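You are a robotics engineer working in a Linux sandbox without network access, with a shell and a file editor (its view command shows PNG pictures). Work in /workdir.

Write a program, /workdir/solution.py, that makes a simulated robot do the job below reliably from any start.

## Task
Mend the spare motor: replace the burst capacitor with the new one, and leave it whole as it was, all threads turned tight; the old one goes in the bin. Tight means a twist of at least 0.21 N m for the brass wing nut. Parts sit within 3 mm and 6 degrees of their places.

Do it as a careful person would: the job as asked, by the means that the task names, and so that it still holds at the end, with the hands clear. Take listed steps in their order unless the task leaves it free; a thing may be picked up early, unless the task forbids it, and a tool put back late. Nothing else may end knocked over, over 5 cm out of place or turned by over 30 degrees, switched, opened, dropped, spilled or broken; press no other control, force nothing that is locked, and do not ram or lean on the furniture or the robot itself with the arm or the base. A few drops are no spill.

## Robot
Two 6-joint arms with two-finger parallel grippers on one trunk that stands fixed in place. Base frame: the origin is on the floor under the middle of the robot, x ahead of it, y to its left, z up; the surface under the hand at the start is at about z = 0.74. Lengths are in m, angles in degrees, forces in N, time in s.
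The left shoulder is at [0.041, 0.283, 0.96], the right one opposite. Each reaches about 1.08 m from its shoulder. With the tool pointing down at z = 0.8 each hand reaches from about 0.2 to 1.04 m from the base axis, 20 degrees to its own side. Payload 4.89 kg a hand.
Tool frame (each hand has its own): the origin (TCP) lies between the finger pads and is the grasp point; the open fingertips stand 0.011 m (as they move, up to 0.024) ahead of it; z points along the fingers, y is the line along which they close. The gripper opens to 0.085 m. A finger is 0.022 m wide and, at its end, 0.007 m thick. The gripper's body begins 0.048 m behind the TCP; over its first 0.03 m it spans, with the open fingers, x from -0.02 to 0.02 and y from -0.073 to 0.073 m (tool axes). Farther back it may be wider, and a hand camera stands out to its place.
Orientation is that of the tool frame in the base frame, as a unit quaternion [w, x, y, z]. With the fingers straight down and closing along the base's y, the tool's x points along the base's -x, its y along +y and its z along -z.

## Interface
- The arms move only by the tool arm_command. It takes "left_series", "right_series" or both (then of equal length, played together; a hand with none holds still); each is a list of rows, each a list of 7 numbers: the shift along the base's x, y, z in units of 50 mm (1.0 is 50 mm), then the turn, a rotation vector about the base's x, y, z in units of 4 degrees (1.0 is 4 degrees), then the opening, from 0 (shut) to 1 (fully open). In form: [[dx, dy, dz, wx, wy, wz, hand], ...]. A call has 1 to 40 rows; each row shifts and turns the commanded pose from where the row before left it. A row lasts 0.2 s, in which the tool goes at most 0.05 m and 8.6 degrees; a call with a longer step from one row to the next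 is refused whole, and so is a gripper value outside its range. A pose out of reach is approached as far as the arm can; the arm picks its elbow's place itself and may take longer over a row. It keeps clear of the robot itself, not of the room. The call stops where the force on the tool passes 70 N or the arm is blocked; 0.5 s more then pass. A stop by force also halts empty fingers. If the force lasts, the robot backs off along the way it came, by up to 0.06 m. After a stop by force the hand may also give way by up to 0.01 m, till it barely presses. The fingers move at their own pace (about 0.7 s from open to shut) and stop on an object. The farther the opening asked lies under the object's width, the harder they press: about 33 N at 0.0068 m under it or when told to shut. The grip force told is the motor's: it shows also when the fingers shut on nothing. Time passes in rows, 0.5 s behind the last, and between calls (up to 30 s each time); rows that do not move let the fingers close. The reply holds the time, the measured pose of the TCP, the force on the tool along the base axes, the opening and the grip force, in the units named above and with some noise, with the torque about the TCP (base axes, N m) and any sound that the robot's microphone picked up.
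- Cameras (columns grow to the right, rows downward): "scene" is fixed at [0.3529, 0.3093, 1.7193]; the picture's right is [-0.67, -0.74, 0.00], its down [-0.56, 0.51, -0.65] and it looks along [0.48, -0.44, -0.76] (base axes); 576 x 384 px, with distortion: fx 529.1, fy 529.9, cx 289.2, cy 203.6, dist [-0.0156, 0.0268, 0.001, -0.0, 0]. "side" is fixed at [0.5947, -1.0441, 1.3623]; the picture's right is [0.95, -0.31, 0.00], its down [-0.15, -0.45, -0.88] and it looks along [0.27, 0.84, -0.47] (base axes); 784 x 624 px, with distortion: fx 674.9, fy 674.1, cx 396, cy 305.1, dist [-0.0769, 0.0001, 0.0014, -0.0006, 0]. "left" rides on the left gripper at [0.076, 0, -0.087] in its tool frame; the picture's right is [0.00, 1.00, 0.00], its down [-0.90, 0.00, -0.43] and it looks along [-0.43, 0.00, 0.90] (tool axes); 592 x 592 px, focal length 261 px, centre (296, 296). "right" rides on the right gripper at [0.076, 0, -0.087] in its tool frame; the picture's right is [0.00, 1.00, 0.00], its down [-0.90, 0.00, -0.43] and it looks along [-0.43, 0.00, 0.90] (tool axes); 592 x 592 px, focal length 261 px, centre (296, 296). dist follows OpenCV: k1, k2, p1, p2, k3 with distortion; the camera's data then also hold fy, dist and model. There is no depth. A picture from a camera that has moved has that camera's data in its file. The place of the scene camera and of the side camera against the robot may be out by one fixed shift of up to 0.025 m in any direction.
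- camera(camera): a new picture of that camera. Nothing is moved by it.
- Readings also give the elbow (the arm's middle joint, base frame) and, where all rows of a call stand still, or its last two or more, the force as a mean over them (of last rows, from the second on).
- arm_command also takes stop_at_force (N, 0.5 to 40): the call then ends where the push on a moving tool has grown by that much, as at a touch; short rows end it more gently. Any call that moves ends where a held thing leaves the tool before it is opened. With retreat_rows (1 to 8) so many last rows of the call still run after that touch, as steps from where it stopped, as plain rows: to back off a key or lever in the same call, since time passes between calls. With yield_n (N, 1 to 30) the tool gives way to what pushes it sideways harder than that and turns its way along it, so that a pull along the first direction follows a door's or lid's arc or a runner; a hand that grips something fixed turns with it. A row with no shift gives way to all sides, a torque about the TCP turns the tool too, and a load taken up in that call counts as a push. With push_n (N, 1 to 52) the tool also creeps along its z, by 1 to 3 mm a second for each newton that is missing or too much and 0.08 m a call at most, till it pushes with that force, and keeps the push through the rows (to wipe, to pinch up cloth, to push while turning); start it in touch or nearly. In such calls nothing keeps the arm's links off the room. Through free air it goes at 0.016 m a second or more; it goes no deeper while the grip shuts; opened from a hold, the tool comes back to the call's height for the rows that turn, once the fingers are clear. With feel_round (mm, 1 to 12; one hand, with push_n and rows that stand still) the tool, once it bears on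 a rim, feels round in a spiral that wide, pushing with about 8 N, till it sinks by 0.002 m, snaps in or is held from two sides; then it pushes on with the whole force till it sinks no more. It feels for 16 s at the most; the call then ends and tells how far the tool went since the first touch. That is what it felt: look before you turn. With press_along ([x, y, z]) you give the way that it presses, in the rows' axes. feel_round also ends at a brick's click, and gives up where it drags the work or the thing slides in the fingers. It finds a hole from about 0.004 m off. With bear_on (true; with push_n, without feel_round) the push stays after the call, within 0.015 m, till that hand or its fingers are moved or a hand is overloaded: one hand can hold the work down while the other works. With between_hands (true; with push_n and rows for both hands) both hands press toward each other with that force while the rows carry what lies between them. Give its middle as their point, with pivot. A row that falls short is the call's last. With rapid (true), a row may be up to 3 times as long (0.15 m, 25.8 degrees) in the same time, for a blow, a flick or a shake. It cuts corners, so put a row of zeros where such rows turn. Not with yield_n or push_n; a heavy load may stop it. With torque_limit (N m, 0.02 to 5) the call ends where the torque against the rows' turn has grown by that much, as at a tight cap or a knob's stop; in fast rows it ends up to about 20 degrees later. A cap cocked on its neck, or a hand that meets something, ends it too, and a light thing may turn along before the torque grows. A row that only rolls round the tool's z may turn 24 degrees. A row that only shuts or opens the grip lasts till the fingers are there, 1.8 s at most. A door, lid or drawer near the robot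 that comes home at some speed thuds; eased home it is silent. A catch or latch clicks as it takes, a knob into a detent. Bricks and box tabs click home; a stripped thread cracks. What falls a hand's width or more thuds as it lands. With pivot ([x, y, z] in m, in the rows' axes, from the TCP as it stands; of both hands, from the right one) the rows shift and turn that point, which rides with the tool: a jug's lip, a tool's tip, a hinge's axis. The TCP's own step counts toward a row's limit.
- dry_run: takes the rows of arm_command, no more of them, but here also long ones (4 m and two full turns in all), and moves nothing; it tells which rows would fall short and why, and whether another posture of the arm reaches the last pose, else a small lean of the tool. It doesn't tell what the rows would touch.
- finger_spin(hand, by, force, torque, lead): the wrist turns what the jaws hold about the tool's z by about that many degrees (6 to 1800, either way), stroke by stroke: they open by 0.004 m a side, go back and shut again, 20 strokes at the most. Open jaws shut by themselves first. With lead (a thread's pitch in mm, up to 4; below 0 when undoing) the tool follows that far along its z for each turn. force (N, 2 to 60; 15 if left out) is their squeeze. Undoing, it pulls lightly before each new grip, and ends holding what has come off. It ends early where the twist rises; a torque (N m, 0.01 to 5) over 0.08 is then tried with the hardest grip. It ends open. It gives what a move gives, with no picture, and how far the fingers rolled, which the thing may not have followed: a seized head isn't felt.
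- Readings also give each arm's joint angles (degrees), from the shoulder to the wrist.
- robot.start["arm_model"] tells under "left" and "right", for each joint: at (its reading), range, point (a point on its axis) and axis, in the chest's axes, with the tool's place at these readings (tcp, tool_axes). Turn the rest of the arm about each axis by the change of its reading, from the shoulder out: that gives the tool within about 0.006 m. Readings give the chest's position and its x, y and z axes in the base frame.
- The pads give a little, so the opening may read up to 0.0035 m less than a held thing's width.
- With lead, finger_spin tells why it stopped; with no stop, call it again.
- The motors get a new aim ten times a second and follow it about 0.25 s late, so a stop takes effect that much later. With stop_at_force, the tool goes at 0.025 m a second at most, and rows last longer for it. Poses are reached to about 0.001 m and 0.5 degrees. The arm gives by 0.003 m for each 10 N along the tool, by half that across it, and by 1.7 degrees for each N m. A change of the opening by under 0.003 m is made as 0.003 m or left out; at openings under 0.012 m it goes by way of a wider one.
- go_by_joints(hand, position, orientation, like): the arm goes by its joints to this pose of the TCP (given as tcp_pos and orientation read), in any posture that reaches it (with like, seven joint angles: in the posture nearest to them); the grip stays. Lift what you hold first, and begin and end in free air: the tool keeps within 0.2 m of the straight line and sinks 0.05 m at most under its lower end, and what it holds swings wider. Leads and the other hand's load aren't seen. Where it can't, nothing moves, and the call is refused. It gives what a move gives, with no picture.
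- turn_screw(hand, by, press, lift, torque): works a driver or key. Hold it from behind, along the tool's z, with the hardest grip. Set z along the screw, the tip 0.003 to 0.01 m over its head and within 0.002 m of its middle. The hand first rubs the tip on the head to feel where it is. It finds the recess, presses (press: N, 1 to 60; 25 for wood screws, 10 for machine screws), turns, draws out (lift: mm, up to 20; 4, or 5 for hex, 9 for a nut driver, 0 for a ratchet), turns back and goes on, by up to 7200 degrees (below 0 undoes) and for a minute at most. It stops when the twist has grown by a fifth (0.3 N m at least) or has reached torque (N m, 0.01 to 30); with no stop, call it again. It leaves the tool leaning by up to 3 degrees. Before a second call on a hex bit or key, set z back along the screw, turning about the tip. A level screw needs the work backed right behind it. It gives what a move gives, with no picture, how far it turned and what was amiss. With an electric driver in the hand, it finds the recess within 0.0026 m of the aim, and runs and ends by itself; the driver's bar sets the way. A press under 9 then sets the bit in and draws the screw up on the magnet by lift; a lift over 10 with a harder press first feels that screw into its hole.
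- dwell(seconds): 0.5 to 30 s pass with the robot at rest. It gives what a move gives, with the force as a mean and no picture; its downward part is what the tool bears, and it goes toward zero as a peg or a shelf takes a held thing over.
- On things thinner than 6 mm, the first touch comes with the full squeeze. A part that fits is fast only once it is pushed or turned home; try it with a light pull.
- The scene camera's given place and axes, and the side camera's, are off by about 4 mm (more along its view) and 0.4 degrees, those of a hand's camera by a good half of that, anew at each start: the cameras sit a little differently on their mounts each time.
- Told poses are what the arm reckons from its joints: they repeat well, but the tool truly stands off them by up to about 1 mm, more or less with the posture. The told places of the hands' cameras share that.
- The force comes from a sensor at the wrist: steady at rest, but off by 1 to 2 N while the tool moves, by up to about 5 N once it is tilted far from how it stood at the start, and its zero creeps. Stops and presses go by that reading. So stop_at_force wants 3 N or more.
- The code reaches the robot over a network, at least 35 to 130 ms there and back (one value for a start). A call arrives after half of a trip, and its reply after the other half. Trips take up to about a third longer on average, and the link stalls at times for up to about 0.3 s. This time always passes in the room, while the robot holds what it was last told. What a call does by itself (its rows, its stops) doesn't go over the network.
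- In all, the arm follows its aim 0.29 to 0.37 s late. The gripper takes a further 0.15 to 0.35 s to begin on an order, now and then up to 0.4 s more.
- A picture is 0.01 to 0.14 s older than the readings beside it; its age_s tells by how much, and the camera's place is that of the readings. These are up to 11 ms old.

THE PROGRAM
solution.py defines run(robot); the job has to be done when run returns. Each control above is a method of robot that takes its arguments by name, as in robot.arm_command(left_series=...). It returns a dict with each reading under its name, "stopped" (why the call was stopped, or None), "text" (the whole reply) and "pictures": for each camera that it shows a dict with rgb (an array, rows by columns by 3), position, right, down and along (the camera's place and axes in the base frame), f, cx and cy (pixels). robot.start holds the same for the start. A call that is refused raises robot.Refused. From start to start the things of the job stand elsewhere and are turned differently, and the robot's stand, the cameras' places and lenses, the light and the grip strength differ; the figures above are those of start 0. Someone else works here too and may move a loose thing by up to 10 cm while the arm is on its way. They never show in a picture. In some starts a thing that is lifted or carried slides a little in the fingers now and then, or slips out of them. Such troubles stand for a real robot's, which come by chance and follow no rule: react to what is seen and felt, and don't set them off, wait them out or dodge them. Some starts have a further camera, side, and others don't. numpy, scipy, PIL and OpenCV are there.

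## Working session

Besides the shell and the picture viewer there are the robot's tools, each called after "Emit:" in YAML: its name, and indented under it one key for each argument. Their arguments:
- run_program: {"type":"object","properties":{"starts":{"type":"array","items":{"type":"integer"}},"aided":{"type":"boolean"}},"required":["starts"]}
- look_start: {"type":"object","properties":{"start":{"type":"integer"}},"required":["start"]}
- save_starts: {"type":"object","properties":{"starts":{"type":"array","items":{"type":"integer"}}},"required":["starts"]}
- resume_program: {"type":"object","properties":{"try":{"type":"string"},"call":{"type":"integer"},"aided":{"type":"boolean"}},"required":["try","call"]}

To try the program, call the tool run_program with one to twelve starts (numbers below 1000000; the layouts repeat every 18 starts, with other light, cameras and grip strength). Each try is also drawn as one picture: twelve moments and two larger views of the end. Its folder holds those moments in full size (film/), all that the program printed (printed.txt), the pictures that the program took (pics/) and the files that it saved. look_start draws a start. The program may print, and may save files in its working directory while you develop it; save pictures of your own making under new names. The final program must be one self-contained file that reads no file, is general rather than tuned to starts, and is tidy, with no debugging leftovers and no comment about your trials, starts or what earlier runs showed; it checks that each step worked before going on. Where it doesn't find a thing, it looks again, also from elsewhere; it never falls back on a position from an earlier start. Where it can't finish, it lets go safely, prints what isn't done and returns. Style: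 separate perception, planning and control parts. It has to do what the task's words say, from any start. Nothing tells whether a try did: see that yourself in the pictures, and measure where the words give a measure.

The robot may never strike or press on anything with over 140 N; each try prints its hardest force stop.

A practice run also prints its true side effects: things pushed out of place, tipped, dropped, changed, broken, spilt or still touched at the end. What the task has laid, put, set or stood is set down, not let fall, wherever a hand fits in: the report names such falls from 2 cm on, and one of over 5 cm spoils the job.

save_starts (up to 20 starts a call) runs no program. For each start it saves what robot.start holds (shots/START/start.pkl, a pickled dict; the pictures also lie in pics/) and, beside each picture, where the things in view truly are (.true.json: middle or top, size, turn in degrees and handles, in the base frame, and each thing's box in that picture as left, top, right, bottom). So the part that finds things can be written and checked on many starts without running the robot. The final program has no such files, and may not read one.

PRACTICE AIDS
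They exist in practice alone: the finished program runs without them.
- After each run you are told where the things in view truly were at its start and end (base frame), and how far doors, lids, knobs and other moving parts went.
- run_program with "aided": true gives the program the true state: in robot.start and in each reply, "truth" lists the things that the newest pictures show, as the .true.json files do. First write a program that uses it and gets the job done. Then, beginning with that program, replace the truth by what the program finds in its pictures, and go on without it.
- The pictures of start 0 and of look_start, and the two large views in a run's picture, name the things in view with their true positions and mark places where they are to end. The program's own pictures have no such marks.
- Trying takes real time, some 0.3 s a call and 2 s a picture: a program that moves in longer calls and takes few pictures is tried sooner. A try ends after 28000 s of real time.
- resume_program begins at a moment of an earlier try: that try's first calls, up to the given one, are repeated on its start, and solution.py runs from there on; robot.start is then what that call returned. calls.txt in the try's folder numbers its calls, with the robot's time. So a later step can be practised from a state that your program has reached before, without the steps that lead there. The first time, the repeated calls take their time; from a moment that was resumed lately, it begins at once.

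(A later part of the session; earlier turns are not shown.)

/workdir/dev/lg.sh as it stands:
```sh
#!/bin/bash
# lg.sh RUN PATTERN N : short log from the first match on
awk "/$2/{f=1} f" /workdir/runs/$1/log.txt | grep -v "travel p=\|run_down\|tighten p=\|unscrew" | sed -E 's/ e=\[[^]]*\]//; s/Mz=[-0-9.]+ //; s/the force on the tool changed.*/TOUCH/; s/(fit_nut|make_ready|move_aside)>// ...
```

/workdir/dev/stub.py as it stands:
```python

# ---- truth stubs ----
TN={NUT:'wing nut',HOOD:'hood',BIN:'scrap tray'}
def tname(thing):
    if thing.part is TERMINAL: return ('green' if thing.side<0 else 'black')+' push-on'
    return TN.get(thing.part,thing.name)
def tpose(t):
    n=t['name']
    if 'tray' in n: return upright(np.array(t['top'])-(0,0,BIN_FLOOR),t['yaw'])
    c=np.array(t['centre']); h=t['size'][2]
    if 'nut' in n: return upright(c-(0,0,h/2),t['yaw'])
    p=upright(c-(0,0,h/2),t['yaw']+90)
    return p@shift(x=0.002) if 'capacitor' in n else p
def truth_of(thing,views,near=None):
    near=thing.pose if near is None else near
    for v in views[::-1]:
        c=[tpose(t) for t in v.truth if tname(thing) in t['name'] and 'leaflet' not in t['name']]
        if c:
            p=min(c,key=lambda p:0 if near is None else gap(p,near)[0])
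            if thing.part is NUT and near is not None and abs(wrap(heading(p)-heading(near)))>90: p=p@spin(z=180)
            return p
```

```bash
cd /workdir && dev/lg.sh 062_start104 "STEP 13" 75 200 | grep -v "sightings"
```

```text
STEP 13 tighten the left wing nut call 429 state 13
  find left wing nut (0.015, 0.015) [728.6 -60.1 747.1] y-108.3 t90 [0.5, 0.53, 0.48, 0.28] 3.2s ERR [0.7 0.4 1.3] 19.7
  LOOK 003_l_fit_nut-grip left wing nut [([0.721, -0.055, 0.746], -128.0, 90), ([0.805, -0.156, 0.9], -94.0, 0)]
  adjusted left wing nut [726.8 -60.4 747.1] y-109.2 t90 [0.76] 0.1s ERR [-1.   0.2  1.3] 18.8
1186 l carry_off>grip p=[704.3 -43.3 782.4] yaw=-39.5 lean=[-18.9 -23.3] F=[1.1, 0.9, -0.2] w=40.0   
1188 l carry_off>grip>creep p=[712.3 -49.1 765.2] yaw=-39.5 lean=[-18.9 -23.3] F=[1.0, 1.0, 0.6] w=40.0   
1189 l carry_off>grip>creep p=[713.  -49.8 766.8] yaw=-38.9 lean=[-19.  -23.3] F=[1.2, 1.1, 0.1] w=40.0   
1190 l carry_off>grip>lower p=[713.1 -50.1 765. ] yaw=-39.1 lean=[-19.  -23.3] F=[1.2, 1.0, 1.0] w=40.0   TOUCH
1192 l carry_off>grip>set_jaws p=[712.9 -49.5 766.1] yaw=-39.0 lean=[-19.  -23.4] F=[1.2, 0.9, 2.3] w=29.1   
1194 l carry_off>lift p=[712.7 -49.5 784.7] yaw=-39.1 lean=[-19.  -23.3] F=[1.1, 1.4, -0.2] w=29.1 h=-126.6  
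  LOOK 004_l_fit_nut-bring left wing nut [([0.671, 0.081, 0.774], -72.0, 20), ([0.805, -0.156, 0.9], -94.0, 0)]
  held left wing nut [ 0.2 -0.   0.4] 0.0 [0.58, 0.59] 0.1s ERR [ 0.2 -0.5  0.9] 2.1
1204 l carry_off>park>set_down>bring>creep p=[686.4  80.4 781.6] yaw=0.4 lean=[ 0.1 39.9] F=[-0.1, -1.4, -0.6] w=29.1 h=-133.9  
1206 l carry_off>park>set_down>lower p=[686.5  80.5 766.3] yaw=0.4 lean=[ 0.1 39.9] F=[0.3, -0.8, 0.5] w=29.1 h=-149.2  TOUCH
1207 l carry_off>park>set_down>let_go>set_jaws p=[686.5  80.5 766.3] yaw=0.4 lean=[ 0.1 39.9] F=[0.5, -1.1, -0.5] w=40.3   
1210 l carry_off>park>set_down>let_go>back_off p=[711.9  80.7 796.9] yaw=0.4 lean=[ 0.1 39.9] F=[0.0, -1.2, -0.9] w=40.3   
  find left wing nut (0.015, 0.015) [675.9  80.8 741. ] y-71.2 t0 [0.74, 0.74, 0.74, 0.44] 1.1s ERR [-0.1 -0.2  1. ] 0.8
  LOOK 007_r_fit_nut-grip left wing nut [([0.676, 0.081, 0.749], -72.0, 0), ([0.805, -0.156, 0.9], -94.0, 0)]
  adjusted left wing nut [676.4  81.2 741. ] y-71.0 t0 [0.72] 0.1s ERR [0.4 0.2 1. ] 1.0
1241 r take>grip p=[674.9  81.5 786. ] yaw=-70.7 lean=[0.3 0.1] F=[0.1, 0.5, 1.0] w=40.0   
1243 r take>grip>creep p=[675.4  82.2 766.1] yaw=-70.7 lean=[0.3 0.1] F=[-1.0, 0.0, 0.5] w=40.0   
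1245 r take>grip>creep p=[677.   81.  767.2] yaw=-71.2 lean=[-0.4  0. ] F=[-1.1, 0.6, 0.8] w=40.0   
1246 r take>grip>creep p=[675.8  80.8 766.2] yaw=-71.2 lean=[0.3 0.1] F=[-1.2, 0.5, 0.3] w=40.0   
1248 r take>grip>set_jaws p=[675.7  80.8 766.2] yaw=-71.2 lean=[0.3 0.1] F=[-1.3, 0.8, 0.4] w=12.7   
1250 r insert>lift p=[676.   81.  786.5] yaw=-71.2 lean=[0.3 0.1] F=[-1.5, 0.2, -0.1] w=12.7 h=-131.0  
  LOOK 008_r_fit_nut-bring left wing nut [([0.805, -0.044, 0.925], 95.0, 0), ([0.805, -0.156, 0.9], -94.0, 0)]
  held left wing nut [-0.1  0.1 -0.2] 23.0 [0.66, 0.65] 0.1s ERR [ 0.3 -0.2  0.7] -0.4
1263 r insert>bring>creep p=[805.5 -44.1 933.7] yaw=140.4 lean=[-0.4 -0.4] F=[-1.1, 0.3, 0.8] w=12.0 h=16.5  
1265 r insert>lower p=[805.3 -43.7 922.7] yaw=140.3 lean=[-0.4 -0.4] F=[-0.9, 0.8, 0.8] w=12.0 h=5.5  TOUCH
1268 r press p=[805.3 -43.7 922.7] yaw=140.4 lean=[-0.6 -0.4] F=[-1.2, 0.4, 4.7] w=12.0 h=5.5  
1427 r let_go>set_jaws p=[805.2 -43.9 917.8] yaw=-123.7 lean=[-0.3 -0.2] F=[-0.4, 0.7, 1.1] w=40.3   
1430 r let_go>back_off p=[805.4 -43.9 957.9] yaw=-123.7 lean=[-0.3 -0.2] F=[-1.2, 1.1, 0.8] w=40.3   
  find left wing nut (0.015, 0.015) [805.7 -43.5 891.9] y80.2 t0 [0.68, 0.69, 0.69, 0.68] 0.8s ERR [0.7 0.5 0.9] 0.2
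1445 r leave>recover>back_off p=[ 801.4  -39.2 1027.7] yaw=-59.7 lean=[0.2 0. ] F=[-1.3, 0.5, 1.0] w=85.3   
```

```bash
cd /workdir && ls && cat build.sh && diff -r src dev/src_060 && echo same_src; ./build.sh final && cmp solution.py dev/final_060.py && echo restored; wc -l src/*.py
```

```text
__pycache__
build.sh
dev
e1.py
e10.py
e11.py
e12.py
e2.py
e3.py
e4.py
e5.py
e6.py
e7.py
e8.py
e9.py
geo.py
lib.py
mont.py
pics
runs
shots
show.py
solution.py
src
src_old1
src_old2
start0
v
#!/bin/bash
# build.sh [stub|dev|final]
cd /workdir
case $1 in

dev) cat src/[a-y]_*.py dev/stub.py dev/hooks.py $2 > solution.py;;
*) cat src/[a-y]_*.py > solution.py;;
esac
python -m py_compile solution.py && wc -l solution.py
same_src
2128 solution.py
restored
   232 src/a_base.py
   257 src/b_fit.py
   104 src/c_models.py
   277 src/d_find.py
   509 src/e_plan.py
   152 src/f_hand.py
   280 src/g_work.py
   317 src/h_job.py
  2128 total
```

```bash
cd /workdir && cat src/h_job.py
```

```text
# ======================================================================================
# Control: the job
# ======================================================================================

TIGHTENING_TWIST = 0.36     # N m; the nuts need 0.21
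ATTEMPTS = 8


class Job(Worker):
    def __init__(self, robot):
        super().__init__(robot)
        self.nuts, self.terminals = {}, {}
        self.hood = self.old = self.new = self.bin = None

    def steps(self):
        """What is to be done, in order, as (description, action) pairs."""
        return [("find the motor", self.find_motor),
                ("find the new capacitor and the bin", self.survey),
                ("take off the right wing nut", lambda: self.remove_nut(self.nuts["right"])),
                ("take off the left wing nut", lambda: self.remove_nut(self.nuts["left"])),
                ("take off the hood", self.remove_hood),
                ("pull the right terminal", lambda: self.unplug(self.terminals["right"])),
                ("pull the left terminal", lambda: self.unplug(self.terminals["left"])),
                ("put the burst capacitor in the bin", self.scrap_old),
                ("seat the new capacitor", self.seat_new),
                ("push on the right terminal", lambda: self.plug(self.terminals["right"])),
                ("push on the left terminal", lambda: self.plug(self.terminals["left"])),
                ("put the hood back", self.fit_hood),
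                ("tighten the right wing nut", lambda: self.fit_nut(self.nuts["right"])),
                ("tighten the left wing nut", lambda: self.fit_nut(self.nuts["left"])),
                ("check that both wing nuts stay tight", self.go_round)]

    # ---- taking stock ----

    def find_motor(self):
        self.bench, views = None, []
        for side in self.hands:
            self.use(side)
            self.calibrate()
        for x, y in ((0.75, 0.12), (0.7, 0.35), (0.55, 0.15)):
            for side in (-1, 1):
                views += self.views_of((x, side * y, TABLE_HEIGHT + NUT_SEAT), 0.42, [0], 18)
            unit = find_unit(views)
            if unit is not None:
                break
        else:
            raise Trouble("the motor is not to be seen")
        self.set_up(unit)
        views = self.views_of(apply(self.hood.pose, (0, 0, 0.04)), 0.2, (60, -60, 0))
        hood = adjusted(self.hood, views, 8 * MM, 4, rise=8 * MM)
        if hood is None:
            raise Trouble("the hood does not show clearly")
        self.set_up(raised(hood, -HOOD_SEAT))

    def set_up(self, unit):
        """Model the bench with the unit at this pose and all its parts fitted."""
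        for name, side, look in (("right", -1, GREEN_TERMINAL_LOOK), ("left", 1, BLACK_TERMINAL_LOOK)):
            self.nuts[name] = Thing(f"{name} wing nut", NUT, NUT_LOOK, unit @ shift(0, side * STUD_Y, NUT_SEAT), side)
            self.terminals[name] = Thing(f"{name} terminal", TERMINAL, look, unit @ shift(0, side * TAB_Y, TERMINAL_SEAT), side)
        self.hood = Thing("hood", HOOD, HOOD_LOOK, unit @ shift(z=HOOD_SEAT))
        self.old = Thing("burst capacitor", CAPACITOR, OLD_CAPACITOR_LOOK, unit @ shift(z=CAPACITOR_SEAT))
        self.new = Thing("new capacitor", CAPACITOR, NEW_CAPACITOR_LOOK)
        self.new.home = self.old.home
        self.bin = Thing("bin", BIN, BIN_LOOK)
        self.bench = Bench(unit, [*self.nuts.values(), *self.terminals.values(), self.hood, self.old, self.new, self.bin])

    def survey(self):
        views = self.overview()
        self.bench.free_table = FreeTable(views, self.bench.unit)
        for thing in (self.bin, self.new):
            thing.pose = find(thing, views, self.bench, place(self.bench.unit), (0.3, 0.55))[0]
            self.examine(thing)

    def examine(self, thing):
        """As for any thing; but a stray capacitor counts as the burst one only if it is rusty."""
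        super().examine(thing)
        if thing is self.old and not thing.at_home and not self.bench.in_bin(thing.pose):
            view, = self.views_of(apply(thing.pose, middle_of(thing.look)), 0.22, [0], -6)
            if is_clean(view, thing.pose):
                thing.pose, self.new.pose, self.new.astray = self.new.pose, thing.pose, True
                raise Trouble("the capacitor that was found is the new one")

    # ---- the wing nuts ----

    def take_on_stud(self, nut):
        """Grip a nut on its stud, rather too low than too high, so that the pads cover its hub."""
        nut.pose = raised(nut.pose, -np.clip(nut.height, 0, 2 * MM))
        self.take(nut, [(0, nut.pose)])

    def regrip_nut(self, foot, back):
        """Open, turn the wrist back, and grip the nut again, whose foot is at that point."""
        hand, grasp = self.hand, next(NUT.grasps())[1]
        hand.load = Load(hand.load.thing, shift(z=hand.load.grip[2, 3]) @ FINGERS_DOWN)
        hand.play([NUT.opening, *hand.rolled(back)])
        hand.aim, hand.load = hand.pose, Load(hand.load.thing, inverse(grasp))
        hand.play([upright(foot, lean_and_yaw(hand.aim)[1]) @ grasp, None, 0.0], 1)
        if not hand.holds(NUT):
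            raise Trouble(f"the jaws missed the {hand.load.thing.name}")

    def unscrew(self):
        """Undo the held nut by half turns until it comes free."""
        hand, nut = self.hand, self.hand.load.thing
        foot = place(nut.pose)
        for stroke in range(30):
            before = place(nut.pose)
            angle = 180 if stroke else max(90 - hand.reach.roll(hand.pose), 5)
            hand.play(hand.rolled(angle, pitch=THREAD_PITCH), 1)
            foot[2] += angle / 360 * THREAD_PITCH
            if stroke in (1, 2):
                foot[:2] = (before + place(nut.pose))[:2] / 2
                nut.home = pose((*foot[:2], nut.home[2, 3]), nut.home[:3, :3])
            free = foot[2] - nut.home[2, 3] > 3.5 * MM and hand.comes_free()
            if not hand.holds(NUT):
                self.let_go()
                raise Trouble(f"the {nut.name} slid in the fingers")
            if free:
                return
            self.regrip_nut(foot, -180)
        raise Trouble(f"the {nut.name} does not come off")

    def run_down(self):
        """Turn the held nut down its stud by half turns until it bears on the hood."""
        hand, nut = self.hand, self.hand.load.thing
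        foot = place(nut.pose)
        for stroke in range(30):
            before = place(nut.pose)
            angle = -180 if stroke else min(-80 - hand.reach.roll(hand.pose), -5)
            push = {"push_n": 5} if stroke < 2 else {}
            if hand.play(hand.rolled(angle, 15, THREAD_PITCH), 1, torque_limit=0.12, **push):
                break
            if stroke < 2 and angle < -170:
                foot[:2] = (before + place(nut.pose))[:2] / 2
            if stroke == 3 and hand.comes_free():
                self.lift()
                raise Trouble(f"the {nut.name} does not take its thread")
            foot[2] = (foot[2] + angle / 360 * THREAD_PITCH + nut.pose[2, 3]) / 2
            self.regrip_nut(foot, 180)
        if nut.height > 4 * MM:
            raise Trouble(f"the {nut.name} does not run down")

    def tighten(self):
        """Turn the held nut in small steps until it is tight; tells False if it runs freely instead."""
        hand, twists = self.hand, [0.0]
        while len(twists) < 15 or (len(twists) < 80 and max(twists[-15:]) > 0.12):
            if hand.reach.roll(hand.pose) < -160:
                self.regrip_nut(place(hand.load.thing.pose), 180)
            hand.play(hand.rolled(-3 if twists[-1] < 0.25 else -1.5), 3)
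            twists.append(hand.twist)
            if np.mean(twists[-2:]) >= TIGHTENING_TWIST:
                return True
        return False

    def remove_nut(self, nut):
        self.examine(nut)
        if nut.at_home:
            self.take_on_stud(nut)
            self.unscrew()
            self.lift()
            self.park()
        elif not self.bench.is_on_table(nut):
            self.move_aside(nut)

    def fit_nut(self, nut):
        goals = [(abs(yaw) / 90, nut.home @ spin(z=yaw)) for yaw in range(-120, 121, 30)]
        self.make_ready(nut, goals)
        if nut.has_entered:
            self.take_on_stud(nut)
        else:
            self.take(nut, goals)
            hand, grip = self.hand, self.hand.load.grip
            yaw = hand.reach.bearing(tool_down(place(nut.home))) + 100
            self.insert(nut.home @ spin(z=yaw - lean_and_yaw(hand.tool_for(nut.home))[1]), 4)
            if has_slid(grip, hand.load) or not hand.holds(NUT):
                raise Trouble(f"the {nut.name} slid in the fingers")
            hand.press(5)
            self.run_down()
        for _ in range(3):
            if self.tighten():
                self.let_go()
                return self.check_seated(nut)
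            self.run_down()
        raise Trouble(f"the {nut.name} does not get tight")

    def go_round(self):
        """Tightening one nut eases the other, so go over them in turn until one hardly gives."""
        for nut in 3 * list(self.nuts.values()):
            before = heading(nut.pose)
            self.fit_nut(nut)
            if abs(wrap(heading(nut.pose) - before, 180)) < 8:
                return
        raise Trouble("the wing nuts do not stay tight")

    # ---- the hood ----

    def remove_hood(self):
        hood = self.hood
        self.examine(hood)
        if hood.at_home:
            self.take(hood, [(0, hood.pose)])
            if hood.is_seated:
                hood.home = upright((*place(hood.pose)[:2], hood.home[2, 3]), heading(hood.pose))
            self.lift()
            self.park()
        elif not self.bench.is_on_table(hood):
            self.move_aside(hood)

    def fit_hood(self):
        hood = self.hood
        self.make_ready(hood, [(0, hood.home)])
        if not hood.is_seated:
            self.insert(self.take(hood, [(0, hood.home)]), 6)
            self.let_go()
            self.check_seated(hood)

    # ---- the terminals ----

    def unplug(self, terminal):
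        places = self.bench.board_places(terminal)
        if terminal.astray or not terminal.at_home:
            self.make_ready(terminal, places)
        if min(gap(terminal.pose, where)[0] for _, where in places) < 0.02:
            return
        if self.bench.choose_grasp(self.reaches, terminal, places) is None:
            self.examine(self.new)
            self.move_aside(self.new)
        where = self.take(terminal, places)
        self.lift()
        self.set_down(where)

    def plug(self, terminal):
        terminal.home = self.new.pose @ shift(0, terminal.side * TAB_Y, TERMINAL_SEAT - CAPACITOR_SEAT)
        if terminal.astray or not terminal.at_home:
            self.make_ready(terminal, [(0, terminal.home)])
        seat = self.take(terminal, [(0, terminal.home)])
        self.hand.heard.clear()
        self.insert(seat, 4)
        for force in (20, 30, 40, 50):
            self.hand.press(force)
            if "snap" in self.hand.heard:
                return self.let_go()
        raise Trouble(f"the {terminal.name} did not snap home")

    # ---- the capacitors ----

    def scrap_old(self):
        old, bench = self.old, self.bench
        self.examine(self.bin)
        if old.astray or not old.at_home:
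            self.examine(old)
        if bench.in_bin(old.pose):
            return
        if not old.at_home:
            self.make_ready(old, bin_places(self.bin.pose))
        where = self.take(old, bin_places(self.bin.pose))
        self.lift()
        view = self.bring(where, bench.lift(old, where))
        view.mask(apply(view.tool @ self.hand.load.grip, old.look.shape.corners))
        seen = find(self.bin, [view], bench, place(self.bin.pose), (0.12, 0.12))[0]
        if seen is None:
            raise Trouble("the bin is not where it was")
        self.bin.pose = seen
        where = bench.choose_goal(self.hand.reach, old, inverse(self.hand.load.grip), bin_places(seen))[1]
        if where is None:
            raise Trouble("the bin is out of this hand's reach")
        self.set_down(where)
        self.examine(old)
        if not bench.in_bin(old.pose):
            raise Trouble("the burst capacitor is not in the bin")

    def find_key(self):
        """Measure which way the new capacitor's key points."""
        new, views = self.new, []
        for yaws in ((-110, 0, 110), (140, 55, -55)):
            views += self.views_of(apply(new.pose, middle_of(new.look)), 0.22, yaws, 0)
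            where = adjusted(new, views, 3 * MM, 0)
            if where is None:
                raise Trouble("the new capacitor is not where it was")
            where, sureness = turned_to_key(views, where)
            new.pose = fit_edges(new.look.shape, views, where, (MM, MM, 0, 0, 0, 3))[0]
            if sureness > 0.7:
                break

    def seat_new(self):
        new = self.new
        self.make_ready(new, [(0, new.home)])
        if not new.is_seated:
            if not new.at_home:
                self.find_key()
            self.insert(self.take(new, [(0, new.home)]), 8, (0, 0, 4, -4, 8, -8))
            self.let_go()
            self.check_seated(new)


def attempt(job, action, troubles):
    """Try an action a few times, clearing up in between. Returns the last trouble if it never works."""
    last = None
    for _ in range(ATTEMPTS):
        try:
            if last:
                job.recover()
            action()
            return None
        except troubles as trouble:
            last = trouble
    return last


def run(robot):
    job, troubles = Job(robot), (Trouble, robot.Refused)
    steps = job.steps()
    for number, (_, action) in enumerate(steps):
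        trouble = attempt(job, action, troubles)
        if trouble:
            print(f"Stopped because {trouble}. Not done: {'; '.join(text for text, _ in steps[number:])}.")
            attempt(job, job.recover, troubles)
            break
    attempt(job, job.leave, troubles)
```

```bash
cd /workdir && cat src/e_plan.py
```

```text
# ======================================================================================
# Planning: reach, clearance, grasps and places
# ======================================================================================

FULL_OPENING = 0.085


class Reach:
    """What one arm can reach, from its joint model."""

    def __init__(self, start, side):
        model = start["arm_model"][side]
        point, axis, tcp = np.array(model["point"]), np.array(model["axis"]), np.array(model["tcp"])
        across = axis[1] * np.sign(axis[1][1])
        in_plane = np.eye(3) - np.outer(across, across)
        self.shoulder = np.array(start["chest position"]) + (*point[0][:2], point[1][2])
        self.side = np.sign(self.shoulder[1])
        self.span = sum(np.linalg.norm(in_plane @ (point[b] - point[a])) for a, b in ((1, 3), (3, 4)))
        back = ((tcp - point[5]) @ axis[6]) * axis[6]
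        wrist, self.tool_length = tcp - back, np.linalg.norm(back)
        self.sideways = (wrist - point[0]) @ across
        self.wrist_length = np.linalg.norm(in_plane @ (wrist - point[4]))

    def bearing(self, tool):
        """The direction in which the arm stretches; the wrist's roll is counted from it."""
        wrist = place(tool) - self.tool_length * tool[:3, 2] - self.shoulder
        return np.degrees(np.arctan2(wrist[1], wrist[0]) - np.arcsin(self.sideways / np.hypot(*wrist[:2])))

    def wrist_joints(self, tool):
        """The places of the wrist's three housings, from the forearm to the hand."""
        left = spin(z=self.bearing(tool))[:3, 1]
        outward = np.cross(tool[:3, 2], left)
        last = place(tool) - self.tool_length * tool[:3, 2]
        middle = last - self.wrist_length * outward / np.linalg.norm(outward)
        return np.array([middle - self.sideways * left, middle, last])

    def spare(self, tool):
        """How much farther the arm could stretch."""
        return self.span - np.linalg.norm(self.wrist_joints(tool)[0] - self.shoulder)

    def wrist_room(self, poses, obstacles):
        """How clear the wrist keeps of the obstacles; 1 is clear enough."""
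        return clearance(np.vstack([self.wrist_joints(tool) for tool in poses]), [np.eye(4)], obstacles) / 0.06

    def roll(self, tool):
        return wrap(lean_and_yaw(tool)[1] - self.bearing(tool))

    def allows(self, tool, margin=2 * MM):
        """Whether a pose is in reach, with the camera well clear of the forearm and the wrist of the other arm."""
        sideways = tool[:3, 2] @ spin(z=self.bearing(tool))[:3, 1]
        across = -self.side * self.wrist_joints(tool)[:, 1]
        return self.spare(tool) >= margin and abs(self.roll(tool)) < 165 and abs(sideways) < 0.6 and across.max() < 0.33

    def eased(self, tool, margin=4 * MM):
        """The pose, with the fingers leaning outward as far as it takes to reach it."""
        left = spin(z=self.bearing(tool))[:3, 1]
        for lean in range(0, 41):
            leaning = pose(place(tool), (spin(*(-lean * left)) @ tool)[:3, :3])
            if self.spare(leaning) >= margin:
                break
        return leaning

    def between(self, a, b, stride, turn):
        """Even steps from one pose to another, rolling the way that the wrist allows."""
        ends = [np.r_[place(p), lean_and_yaw(p)[0], self.bearing(p) + self.roll(p)] for p in (a, b)]
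        way = ends[1] - ends[0]
        count = int(np.ceil(max(np.linalg.norm(way[:3]) / stride,
                                (np.linalg.norm(way[3:6]) + abs(way[6])) / turn, 1)))
        states = ends[0] + np.arange(1, count + 1)[:, None] / count * way
        return [pose(s[:3]) @ spin(*s[3:6]) @ spin(z=s[6]) @ FINGERS_DOWN for s in states]


def lean_and_yaw(tool):
    """A tool's orientation as a turn about the vertical and then a lean, a rotation vector."""
    level = tool @ FINGERS_DOWN
    axis = np.cross([0, 0, 1], level[:3, 2])
    lean = axis / (np.linalg.norm(axis) + 1e-12) * tilt(level)
    return lean, heading(spin(*-lean) @ level)


def tool_down(xyz, yaw=0.0, lean=0.0):
    """Fingers down; at yaw 0 the camera is on the robot's side, and lean points them away from it."""
    return upright(xyz, yaw) @ spin(y=-lean) @ FINGERS_DOWN


def backed_off(tool, distance):
    """A tool's pose, drawn straight up, or back along the fingers if they lean far."""
    return raised(tool, distance) if tilt(tool) > 150 else tool @ shift(z=-distance)


def skin(blocks, step=9 * MM):
    """Points on the surfaces of some blocks."""
    points = []
    for block in blocks:
        axes = [np.linspace(a, b, int(np.ceil(abs(b - a) / step)) + 1) for a, b in zip(block.low, block.high)]
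        grid = np.array(list(itertools.product(*axes)))
        if block.is_round:
            middle, radius = (block.low + block.high)[:2] / 2, (block.high - block.low)[0] / 2
            out = grid[:, :2] - middle
            grid[:, :2] = middle + out * np.minimum(1, radius / (np.linalg.norm(out, axis=1, keepdims=True) + 1e-9))
        points.append(grid[block.distance(grid) > -1e-6])
    return np.vstack(points)


@functools.lru_cache(maxsize=None)
def hand_skin(opening):
    half, tip = opening / 2, finger_tip(opening)
    blocks = [Block((-0.02, -0.04, -0.08), (0.02, 0.04, -0.048)),
              Block.column(0.04, -0.2, -0.075),
              Block((-0.057, -0.02, -0.125), (-0.04, 0.02, -0.085)),
              Block((0.05, -0.025, -0.125), (0.1, 0.025, -0.07))]
    for side in (-1, 1):
        blocks += [Block((-0.011, side * half, tip - 0.038), (0.011, side * (half + 0.008), tip)),
                   Block((-0.008, side * half, tip - 0.038), (0.008, side * (half + 0.015), tip - 0.008)),
                   Block((-0.02, side * half, -0.05), (0.02, side * (half + 0.031), tip - 0.037)),
                   Block((-0.02, side * 0.04, -0.11), (0.02, side * (0.064 + 0.2 * half), -0.048))]
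    return skin(blocks)


def clearance(points, poses, obstacles):
    """The least distance between a body, at any of some poses, and the obstacles; up to 6 cm."""
    world = np.vstack([apply(p, points) for p in poses])
    hull = corners(world.min(0), world.max(0))
    least = 0.06
    for where, block in obstacles:
        local = apply(inverse(where), hull)
        if np.maximum(local.min(0) - block.high, block.low - local.max(0)).max() < least:
            least = min(least, block.distance(apply(inverse(where), world)).min())
    return least


def low_stops(reach, track, is_clear, step=6 * MM):
    """Waypoints over a track of poses, in level runs that are as low as the hand is clear."""
    def at(tool, level):
        return reach.eased(raised(tool, level - tool[2, 3]))

    legs = [reach.between(a, b, 0.012, 8) for a, b in zip(track, track[1:])]
    tools, bends = sum(legs, track[:1]), np.cumsum([len(leg) for leg in legs])
    levels, level = [], track[0][2, 3]
    for tool in tools:
        while level < track[0][2, 3] + 0.25 and not is_clear(at(tool, level)):
            level += step
        while is_clear(at(tool, level - step)):
            level -= step
        levels.append(level)
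    levels[0], levels[-1] = max(levels[0], track[0][2, 3]), max(levels[-1], track[-1][2, 3])
    runs = ndimage.minimum_filter1d(ndimage.maximum_filter1d(np.maximum(levels[1:], levels[:-1]), 9), 5)
    stops = [at(tools[0], runs[0])]
    for k in range(1, len(runs)):
        if abs(runs[k] - runs[k - 1]) > MM:
            stops += [at(tools[k], runs[k - 1]), at(tools[k], runs[k])]
        elif k in bends:
            stops.append(at(tools[k], runs[k]))
    return stops + [at(tools[-1], runs[-1]), track[-1]]


class Bench:
    """Where everything is, as far as is known, and the plans that follow from that."""

    def __init__(self, unit, things):
        self.unit, self.things = unit, things
        self.free_table = None
        self.failed_grasps = []

    @property
    def table_z(self):
        return self.unit[2, 3]

    @property
    def ground(self):
        return [(self.unit, block) for block in GROUND]

    def obstacles(self, without=(), leads=True, ground=True):
        found = [(self.unit, block) for block in MOTOR_BLOCKS + (GROUND if ground else [])]
        if self.free_table:
            found.append((self.free_table.back @ spin(y=34), Block((0, -0.15, 0), (0.3, 0.34, 0.33))))
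        for thing in self.things:
            if thing.pose is not None and thing not in without:
                found += [(thing.pose, block) for block in thing.part.blocks]
                if leads and thing.part is TERMINAL and not thing.at_home:
                    found.append((self.unit, lead_block(thing.side)))
        return found

    def surfaces(self, thing):
        """The level tops that a loose thing can rest on, as (pose, block) pairs."""
        found = self.ground
        for other in self.things:
            if other.pose is not None and other is not thing and thing.part not in (HOOD, BIN):
                if other.part is BIN:
                    found.append((other.pose, Block((-0.07, -0.06, 0), (0.07, 0.06, BIN_FLOOR))))
                elif other.part is HOOD and thing.part is NUT:
                    found.append((other.pose, HOOD.blocks[0]))
                elif other.part is CAPACITOR and thing.part is TERMINAL and other.at_home:
                    found.append((other.pose, CAPACITOR.blocks[0]))
        return found

    def levels(self, thing, point, spans=(0, 0)):
        """The heights of the surfaces within these spans of a point, the highest first."""
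        found = set()
        for where, block in self.surfaces(thing):
            local = apply(inverse(where), point)
            if block.distance(np.array([[*local[:2], block.high[2]]]))[0] <= np.hypot(*spans):
                found.add(where[2, 3] + block.high[2])
        return sorted(found, reverse=True) or [self.table_z]

    def has_room(self, thing, where):
        """Whether a pose is not taken by something else; the bin may have anything in it."""
        without = self.things if thing.part is BIN else [thing]
        return clearance(middle_of(thing.look)[None], [where], self.obstacles(without, leads=False)) > 2 * MM

    def can_rest(self, thing, where, level):
        """Whether a pose on that level is free and has a surface under it."""
        return level in self.levels(thing, apply(where, middle_of(thing.look)), (5 * MM, 5 * MM)) and self.has_room(thing, where)

    def seat_is_open(self, thing):
        """Whether a thing has a seat, with nothing else on it."""
        return thing.home is not None and not any(
            other is not thing and other.at_home and gap(other.home, thing.home)[0] < 5 * MM for other in self.things)

    def viewpoint(self, reach, target, distance, yaw=0.0, aside=12.0):
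        """A clear hand pose that shows the target from that far at least, by that angle off the fingers."""
        for farther in np.arange(0, 0.3, 0.015):
            tool = viewpoint(reach, target, distance + farther, yaw, aside)
            if clearance(hand_skin(FULL_OPENING), [tool], self.obstacles()) > 0.02:
                break
        return tool

    def route(self, reach, start, goal, opening, load=None):
        """Waypoints from one hovering pose to another. Also tells if they leave ample room."""
        body, carried = hand_skin(round(opening, 3)), []
        if load:
            carried = [load.thing]
            body = np.vstack([body, apply(load.grip, skin(load.thing.part.blocks))])
        obstacles, has_lead = self.obstacles(carried), bool(load) and load.thing.part is TERMINAL
        ways = [(0.018, stops) for stops in self.high_ways(reach, start, goal, has_lead)]
        if load and not has_lead:
            ways[:0] = [(0.012, stops) for stops in self.low_ways(reach, start, goal, load, body, obstacles)]
        at_ends = clearance(body, [start, goal], obstacles)
        best = (-1.0, None)
        for margin, stops in ways:
            legs = [reach.between(a, b, 0.012, 8) for a, b in zip([start] + stops, stops)]
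            across = sum(legs[1:-1], stops[:1])
            score = min(clearance(body, across, obstacles) / margin, reach.wrist_room(across[::3], obstacles),
                        1 + (clearance(body, legs[0] + legs[-1], obstacles) - min(at_ends - MM, 0.012)) / 0.012)
            if score >= 1:
                return stops, clearance(body, [goal], self.obstacles(carried, leads=False)) > 2 * MM
            best = max(best, (score, stops), key=lambda option: option[0])
        if best[0] < 0.3:
            raise Trouble("no clear way for the hand")
        return best[1], False

    def high_ways(self, reach, start, goal, has_lead):
        """Ways that go up, across at one level and down, the shortest first. A load's lead holds it back."""
        front, level = -self.unit[:3, 0], max(start[2, 3], goal[2, 3])
        rises, detours, options = np.arange(0, 0.2, 0.02), (0, 0.085, 0.13), []
        if has_lead:
            rises, detours = rises[rises <= max(self.table_z + 0.19 - level, 0)], (0,)
        for rise, out, back in itertools.product(rises, detours, detours):
            first, last = (raised(p, level + rise - p[2, 3]) for p in (start, goal))
            stops = [first, *(shift(*way * front) @ p for way, p in ((out, first), (back, last)) if way), last]
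            stops = [reach.eased(p) for p in stops]
            leaning = max(gap(stops[0], first)[1], gap(stops[-1], last)[1])
            options.append((rise + 0.55 * (out + back) + 0.004 * leaning, stops + [goal]))
        return [stops for _, stops in sorted(options, key=lambda option: option[0])]

    def low_ways(self, reach, start, goal, load, body, obstacles):
        """Ways, straight or by the front of the board, on which a load cannot fall far; the lowest first."""
        def height(tool):
            return apply(tool @ load.grip, load.thing.look.shape.corners)[:, 2].min() - self.table_z

        def is_clear(tool):
            return height(tool) > load.thing.part.carry_height - 2 * MM and clearance(body, [tool], obstacles) > 0.014

        tracks, options = [[start, goal]], []
        for lane, width in itertools.product((-0.08, -0.1, -0.12, -0.14), (0.19, 0.25)) if gap(start, goal)[0] > 0.1 else ():
            ends = apply(inverse(self.unit), [place(start), place(goal)]).clip((-1, -width, 0), (lane, width, 1))
            tracks.append([start, pose(apply(self.unit, ends[0]), start[:3, :3]), pose(apply(self.unit, ends[1]), goal[:3, :3]), goal])
        for track in tracks:
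            stops = low_stops(reach, track, is_clear)
            options.append((sum(gap(a, b)[0] * (height(a) + height(b) + 0.02) for a, b in zip([start] + stops, stops)), stops))
        return [stops for _, stops in sorted(options, key=lambda option: option[0])]

    def in_bin(self, where):
        """Whether a pose lies within the bin's walls."""
        return any((np.abs(apply(inverse(thing.pose), place(where))) < (0.075, 0.065, BIN_HEIGHT)).all()
                   for thing in self.things if thing.part is BIN and thing.pose is not None)

    def is_on_table(self, thing):
        """Whether a thing rests on the table, out of the way of the work on the unit."""
        outline = apply(thing.pose, thing.look.shape.corners)
        near = clearance(outline, [np.eye(4)], [(self.unit, block) for block in (BOARD, TERMINAL_ROOM)])
        return outline[:, 2].min() < self.table_z + 3 * MM and near > 0.01

    def neighbour(self, thing):
        """The nearest thing that crowds this one and can be moved; None if there is none."""
        outline = skin(thing.part.blocks)
        rooms = {other: clearance(outline, [thing.pose], [(other.pose, block) for block in other.part.blocks])
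                 for other in self.things if other.part in (NUT, HOOD, CAPACITOR) and other is not thing
                 and other.pose is not None and not other.at_home and not self.in_bin(other.pose)}
        return min((other for other in rooms if rooms[other] < 0.05), key=rooms.get, default=None)

    def lift(self, thing, where):
        """How far a thing has to rise straight up from that pose to be free."""
        if thing.home is not None and np.hypot(*(where - thing.home)[:2, 3]) < 5 * MM:
            return max(thing.home[2, 3] + thing.part.depth + 6 * MM - where[2, 3], 0.0)
        return BIN_HEIGHT + 6 * MM if self.in_bin(where) else 0.02

    def grasp_cost(self, reach, thing, grasp, where):
        """How awkward it is to hold a thing so at that place, and to come and go."""
        tool, part = where @ grasp, thing.part
        ends = [tool, raised(tool, self.lift(thing, where))]
        if not reach.allows(ends[0]) or not reach.allows(ends[1], -MM):
            return np.inf
        body, way = hand_skin(part.opening), list(ends)
        if tilt(tool) <= 150:
            way += [backed_off(tool, 0.02)] + [raised(backed_off(tool, 0.04), height) for height in np.arange(0, 0.15, 0.02)]
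        others = self.obstacles([thing] + [t for t in self.things if t.part is part is TERMINAL], ground=False)
        room, headroom = clearance(body, way, others), clearance(body, [tool], self.ground)
        if room < part.least_room or headroom < 0.5 * MM or reach.wrist_room(way, others + self.ground) < 1:
            return np.inf
        spare = min(reach.spare(p) for p in ends)
        tightness = max(0, 0.015 - room) + max(0, 0.003 - headroom) + max(0, 0.015 - spare) + max(0, 0.15 - spare) / 50
        failures = sum((np.array(gap(tool, failed)) < (6 * MM, 15)).all() for failed in self.failed_grasps)
        return tightness / MM + max(0, abs(reach.roll(tool)) - 100) / 20 + 10 * failures

    def choose_goal(self, reach, thing, grasp, goals, limit=np.inf):
        """The cost and pose of the goal that suits a grasp best. goals are (cost, pose) pairs."""
        best = (limit, None)
        for cost, goal in sorted(goals, key=lambda option: option[0]):
            if cost < best[0]:
                cost += self.grasp_cost(reach, thing, grasp, goal)
                if cost < best[0]:
                    best = (cost, goal)
        return best

    def choose_grasp(self, reaches, thing, goals):
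        """The hand, the grasp and the goal that suit taking an upright thing best; None if none does."""
        where, best = gripped_pose(thing), (np.inf, None)
        for side, reach in reaches.items():
            for cost, grasp in thing.part.grasps():
                if cost < best[0]:
                    cost += self.grasp_cost(reach, thing, grasp, where)
                    extra, goal = self.choose_goal(reach, thing, grasp, goals, best[0] - cost)
                    if goal is not None:
                        best = (cost + extra, (side, grasp, goal))
        return best[1]

    def choose_pinch(self, reaches, thing):
        """The hand and the grasp that get a thing best from how it lies to a free place; None if none does."""
        options = [(cost + min([np.inf] + [extra for extra, _ in releases(thing, grasp)]), grasp)
                   for cost, grasp in pinches(thing)]
        plans = []
        for cost, grasp in sorted(options, key=lambda option: option[0]):
            if np.isinf(cost) or len(plans) >= 40:
                break
            plans += [(cost + extra, side, grasp) for side, reach in reaches.items()
                      for extra in [self.grasp_cost(reach, thing, grasp, thing.pose)] if extra < np.inf]
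        best = (np.inf, None)
        for cost, side, grasp in sorted(plans, key=lambda plan: plan[0])[:12]:
            release = min(extra for extra, _ in releases(thing, grasp))
            extra, where = self.free_place(reaches[side], thing, grasp, best[0] - cost + release)
            if where is not None:
                best = (cost - release + extra, (side, grasp))
        return best[1]

    def free_place(self, reach, thing, grasp, limit=np.inf):
        """The cost and pose of the best place to leave a thing for a while, held with that grasp."""
        best = (limit, None)
        for cost, turn in releases(thing, grasp):
            if thing.part is TERMINAL:
                best = self.board_place(reach, thing, grasp, turn, cost, best)
                continue
            for yaw in (0, 45, -45, 90, -90, 135, -135):
                lie = spin(z=yaw - lean_and_yaw(turn @ grasp)[1]) @ turn
                awry = abs(yaw) + (thing.part is HOOD) * abs(wrap(heading(lie) - heading(thing.home)))
                top_to_unit = max(0, lie[:3, 2] @ self.unit[:3, 0]) * (tilt(lie) > 65)
                best = self.table_place(reach, thing, grasp, lie, cost + awry / 15 + 20 * top_to_unit, best)
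        return best

    def table_place(self, reach, thing, grasp, turn, base_cost, best):
        """The cost and pose of the best place on the table for a thing turned so, if it beats the best so far."""
        outline, body = skin(thing.part.blocks), hand_skin(thing.part.opening)
        others = self.obstacles([thing], ground=False) + self.ground[1:]
        spots = apply(self.unit, grid((0.15, 0.36, 0), 0.012) + (-0.05, -0.06, 0))
        ways = np.linalg.norm(spots - place(thing.home), axis=1)
        for k in np.argsort(ways):
            cost = base_cost + 60 * ways[k]
            if cost >= best[0]:
                break
            if self.free_table.room(spots[k:k + 1]) < 0.02:
                continue
            where = shift(*spots[k]) @ turn
            tool, border = where @ grasp, self.free_table.room(apply(where, outline))
            way = [tool, raised(tool, 0.05), backed_off(tool, 0.04)]
            cost += 2 * max(0, 0.04 - border) / MM
            if border < 0.012 or cost >= best[0] or not reach.allows(way[1], 0.02):
                continue
            room = clearance(outline, [where], others + [(self.unit, TERMINAL_ROOM)])
            cost += max(0, 0.045 - room) / MM
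            if room > 0.012 and cost < best[0] and reach.wrist_room(way, others + self.ground) >= 1:
                hand_room = clearance(body, way, others)
                cost += max(0, 0.035 - hand_room) / MM
                if hand_room > 0.012 and cost < best[0]:
                    best = (cost, where)
        return best

    def board_place(self, reach, terminal, grasp, turn, base_cost, best):
        """As table_place, for a terminal. Its lead must not wind up, and lying it is best got at in front."""
        spots = self.board_places(terminal, (15,))[-1:] if tilt(turn) > 65 else self.board_places(terminal, range(-60, 91, 15))
        goals = [(base_cost + cost, spot @ turn) for cost, spot in spots
                 if abs(reach.roll(spot @ turn @ grasp) - reach.roll(terminal.pose @ grasp)) < 180]
        return min(best, self.choose_goal(reach, terminal, grasp, goals, best[0]), key=lambda option: option[0])

    def board_places(self, terminal, twists=(0,)):
        """Where a terminal can stand on the board beside its post, twisted so far from how its lead wants it."""
        return [(cost + abs(twist) / 8, self.unit @ upright((x, terminal.side * 0.13, BOARD_TOP), terminal.side * (twist - 15)))
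                for cost, x in ((0, 0.015), (3, 0.0), (8, -0.01), (20, -0.025)) for twist in twists]

    def lead_route(self, terminal, goal):
        """Poses that take a terminal to over a goal, passing behind the post as its lead does."""
        start, end = ((inverse(self.unit) @ p)[:2, 3] * (1, terminal.side) for p in (terminal.pose, goal))
        passes = [point for point in ((0.035, 0.03), (0.035, 0.09)) if (point[1] - start[1]) * (point[1] - end[1]) < 0]
        if not passes:
            return []
        return [self.unit @ upright((x, terminal.side * out, TERMINAL_SEAT + np.interp(out, (0.09, 0.13), (0.035, 0.015))),
                                    terminal.side * np.interp(out, (0.03, 0.13), (0, -15)))
                for x, out in [start, *(passes if start[1] < end[1] else passes[::-1]), end]]

    def beneath(self, thing):
        """Where a thing comes to rest if it drops straight down."""
        if thing.at_home:
            return thing.home if thing.part is not NUT else thing.pose
        return upright((*place(thing.pose)[:2], self.levels(thing, place(thing.pose))[0]), heading(thing.pose))


def pinches(thing):
    """(cost, pose of the tool in the part's frame) for the ways to pinch a thing as it lies, with the jaws level."""
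    part, where = thing.part, thing.pose
    if tilt(where) > 20:
        yaw, turns = np.degrees(np.arctan2(where[1, 2], where[0, 2])), (0, 180)
    else:
        yaw, turns = heading(where), (0, 180, 90, -90)
    ways = [(0, point, turn) for point in part.pinches for turn in turns]
    if part is NUT:     # it fits between the jaws whichever way they are turned
        ways += [(60 + abs(wrap(turn, 90)) / 3, middle_of(thing.look), turn) for turn in range(0, 360, 30)]
    body, own = hand_skin(part.opening), [(np.eye(4), block) for block in part.blocks]
    for (cost, point, turn), lean in itertools.product(ways, range(-70, 71, 10)):
        aim = inverse(where) @ tool_down(apply(where, point), yaw + turn, lean)
        for inset, aside in np.array(list(itertools.product((1.5, 3, 5, 8, 12), (0, 4, -4, 7, -7)))) * MM:
            grasp = aim @ shift(aside, 0, inset - finger_tip(0.6 * part.opening))
            if inset < 2 * part.bite and clearance(body, [grasp], own) > 2 * MM:
                shallow = max(0, 1 - min(inset, 0.011 - abs(aside)) / part.bite)
                yield cost + 12 * shallow + max(0, abs(lean) - 30) / 4, grasp


def releases(thing, grasp):
    """(cost, pose over the origin) for the ways to let go of a thing.

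    It is nearly upright if the hand can lean that far, else on its side or leaning so that it settles
    there, and it may have a few millimetres to sink where the fingertips come down first.
    """
    angle, options = tilt(thing.pose), []
    for goal in [*range(0, thing.part.steady + 1, 5), 90, min(angle, 150)]:
        where = resting(thing.look, spin(*tipping_axis(thing.pose) * goal), (0, 0, 0))
        lean = 180 - tilt(where @ grasp)
        sink = max(0, MM - apply(where @ grasp, hand_skin(thing.part.opening))[:, 2].min())
        if goal <= angle and lean < 72 and sink < 8 * MM:
            fallen = 0 if goal <= 65 else 30 if goal == 90 < angle else 50
            options.append((goal / 3 + fallen + max(0, lean - 40) / 4 + 4 * sink / MM, raised(where, sink)))
    return options


def gripped_pose(thing):
    """The pose that a thing takes when the jaws close on it: they straighten a leaning terminal."""
    if thing.part is not TERMINAL or thing.at_home or thing.has_fallen:
        return thing.pose
    where, look = thing.pose, thing.look
    turn = pose(rot=where[:3, :3]) @ spin(y=np.degrees(np.arctan2(where[2, 0], where[2, 2])))
    level = apply(where, look.shape.corners)[:, 2].min()
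    return resting(look, turn, (*apply(where, middle_of(look))[:2], level))


def has_slid(grip, load):
    """Whether a load lies notably otherwise in the fingers than with that grip."""
    point = (0, 0, load.thing.part.grip_height)
    return np.linalg.norm(apply(grip, point) - apply(load.grip, point)) > 2.5 * MM or tilt(inverse(grip) @ load.grip) > 4


def rest_pose(reach, swing=40):
    """Where a hand waits, with its arm folded and swung that far outward."""
    return upright(reach.shoulder, reach.side * swing) @ tool_down((0.44, -0.09 * reach.side, 0.16))


def bin_places(bin_pose):
    """Where a capacitor can stand in the bin, as (cost, pose) pairs."""
    offsets = [(0, 0), (0.025, 0), (-0.025, 0), (0, 0.018), (0, -0.018)]
    return [(150 * np.hypot(x, y) + abs(yaw) / 90, upright(apply(bin_pose, (x, y, BIN_FLOOR)), yaw))
            for x, y in offsets for yaw in (0, 45, -45, 90, -90)]


def viewpoint(reach, target, distance, yaw, aside):
    """A hand pose that shows the target from that far, by that angle off the fingers."""
    tool = tool_down((0, 0, 0), yaw)
    for _ in range(4):
        camera = pose(rot=tool[:3, :3]) @ CAMERA_MOUNT @ spin(x=aside)
        tool = reach.eased(pose(target - apply(camera, (0, 0, distance)), tool[:3, :3]), 0.01)
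    return tool
```

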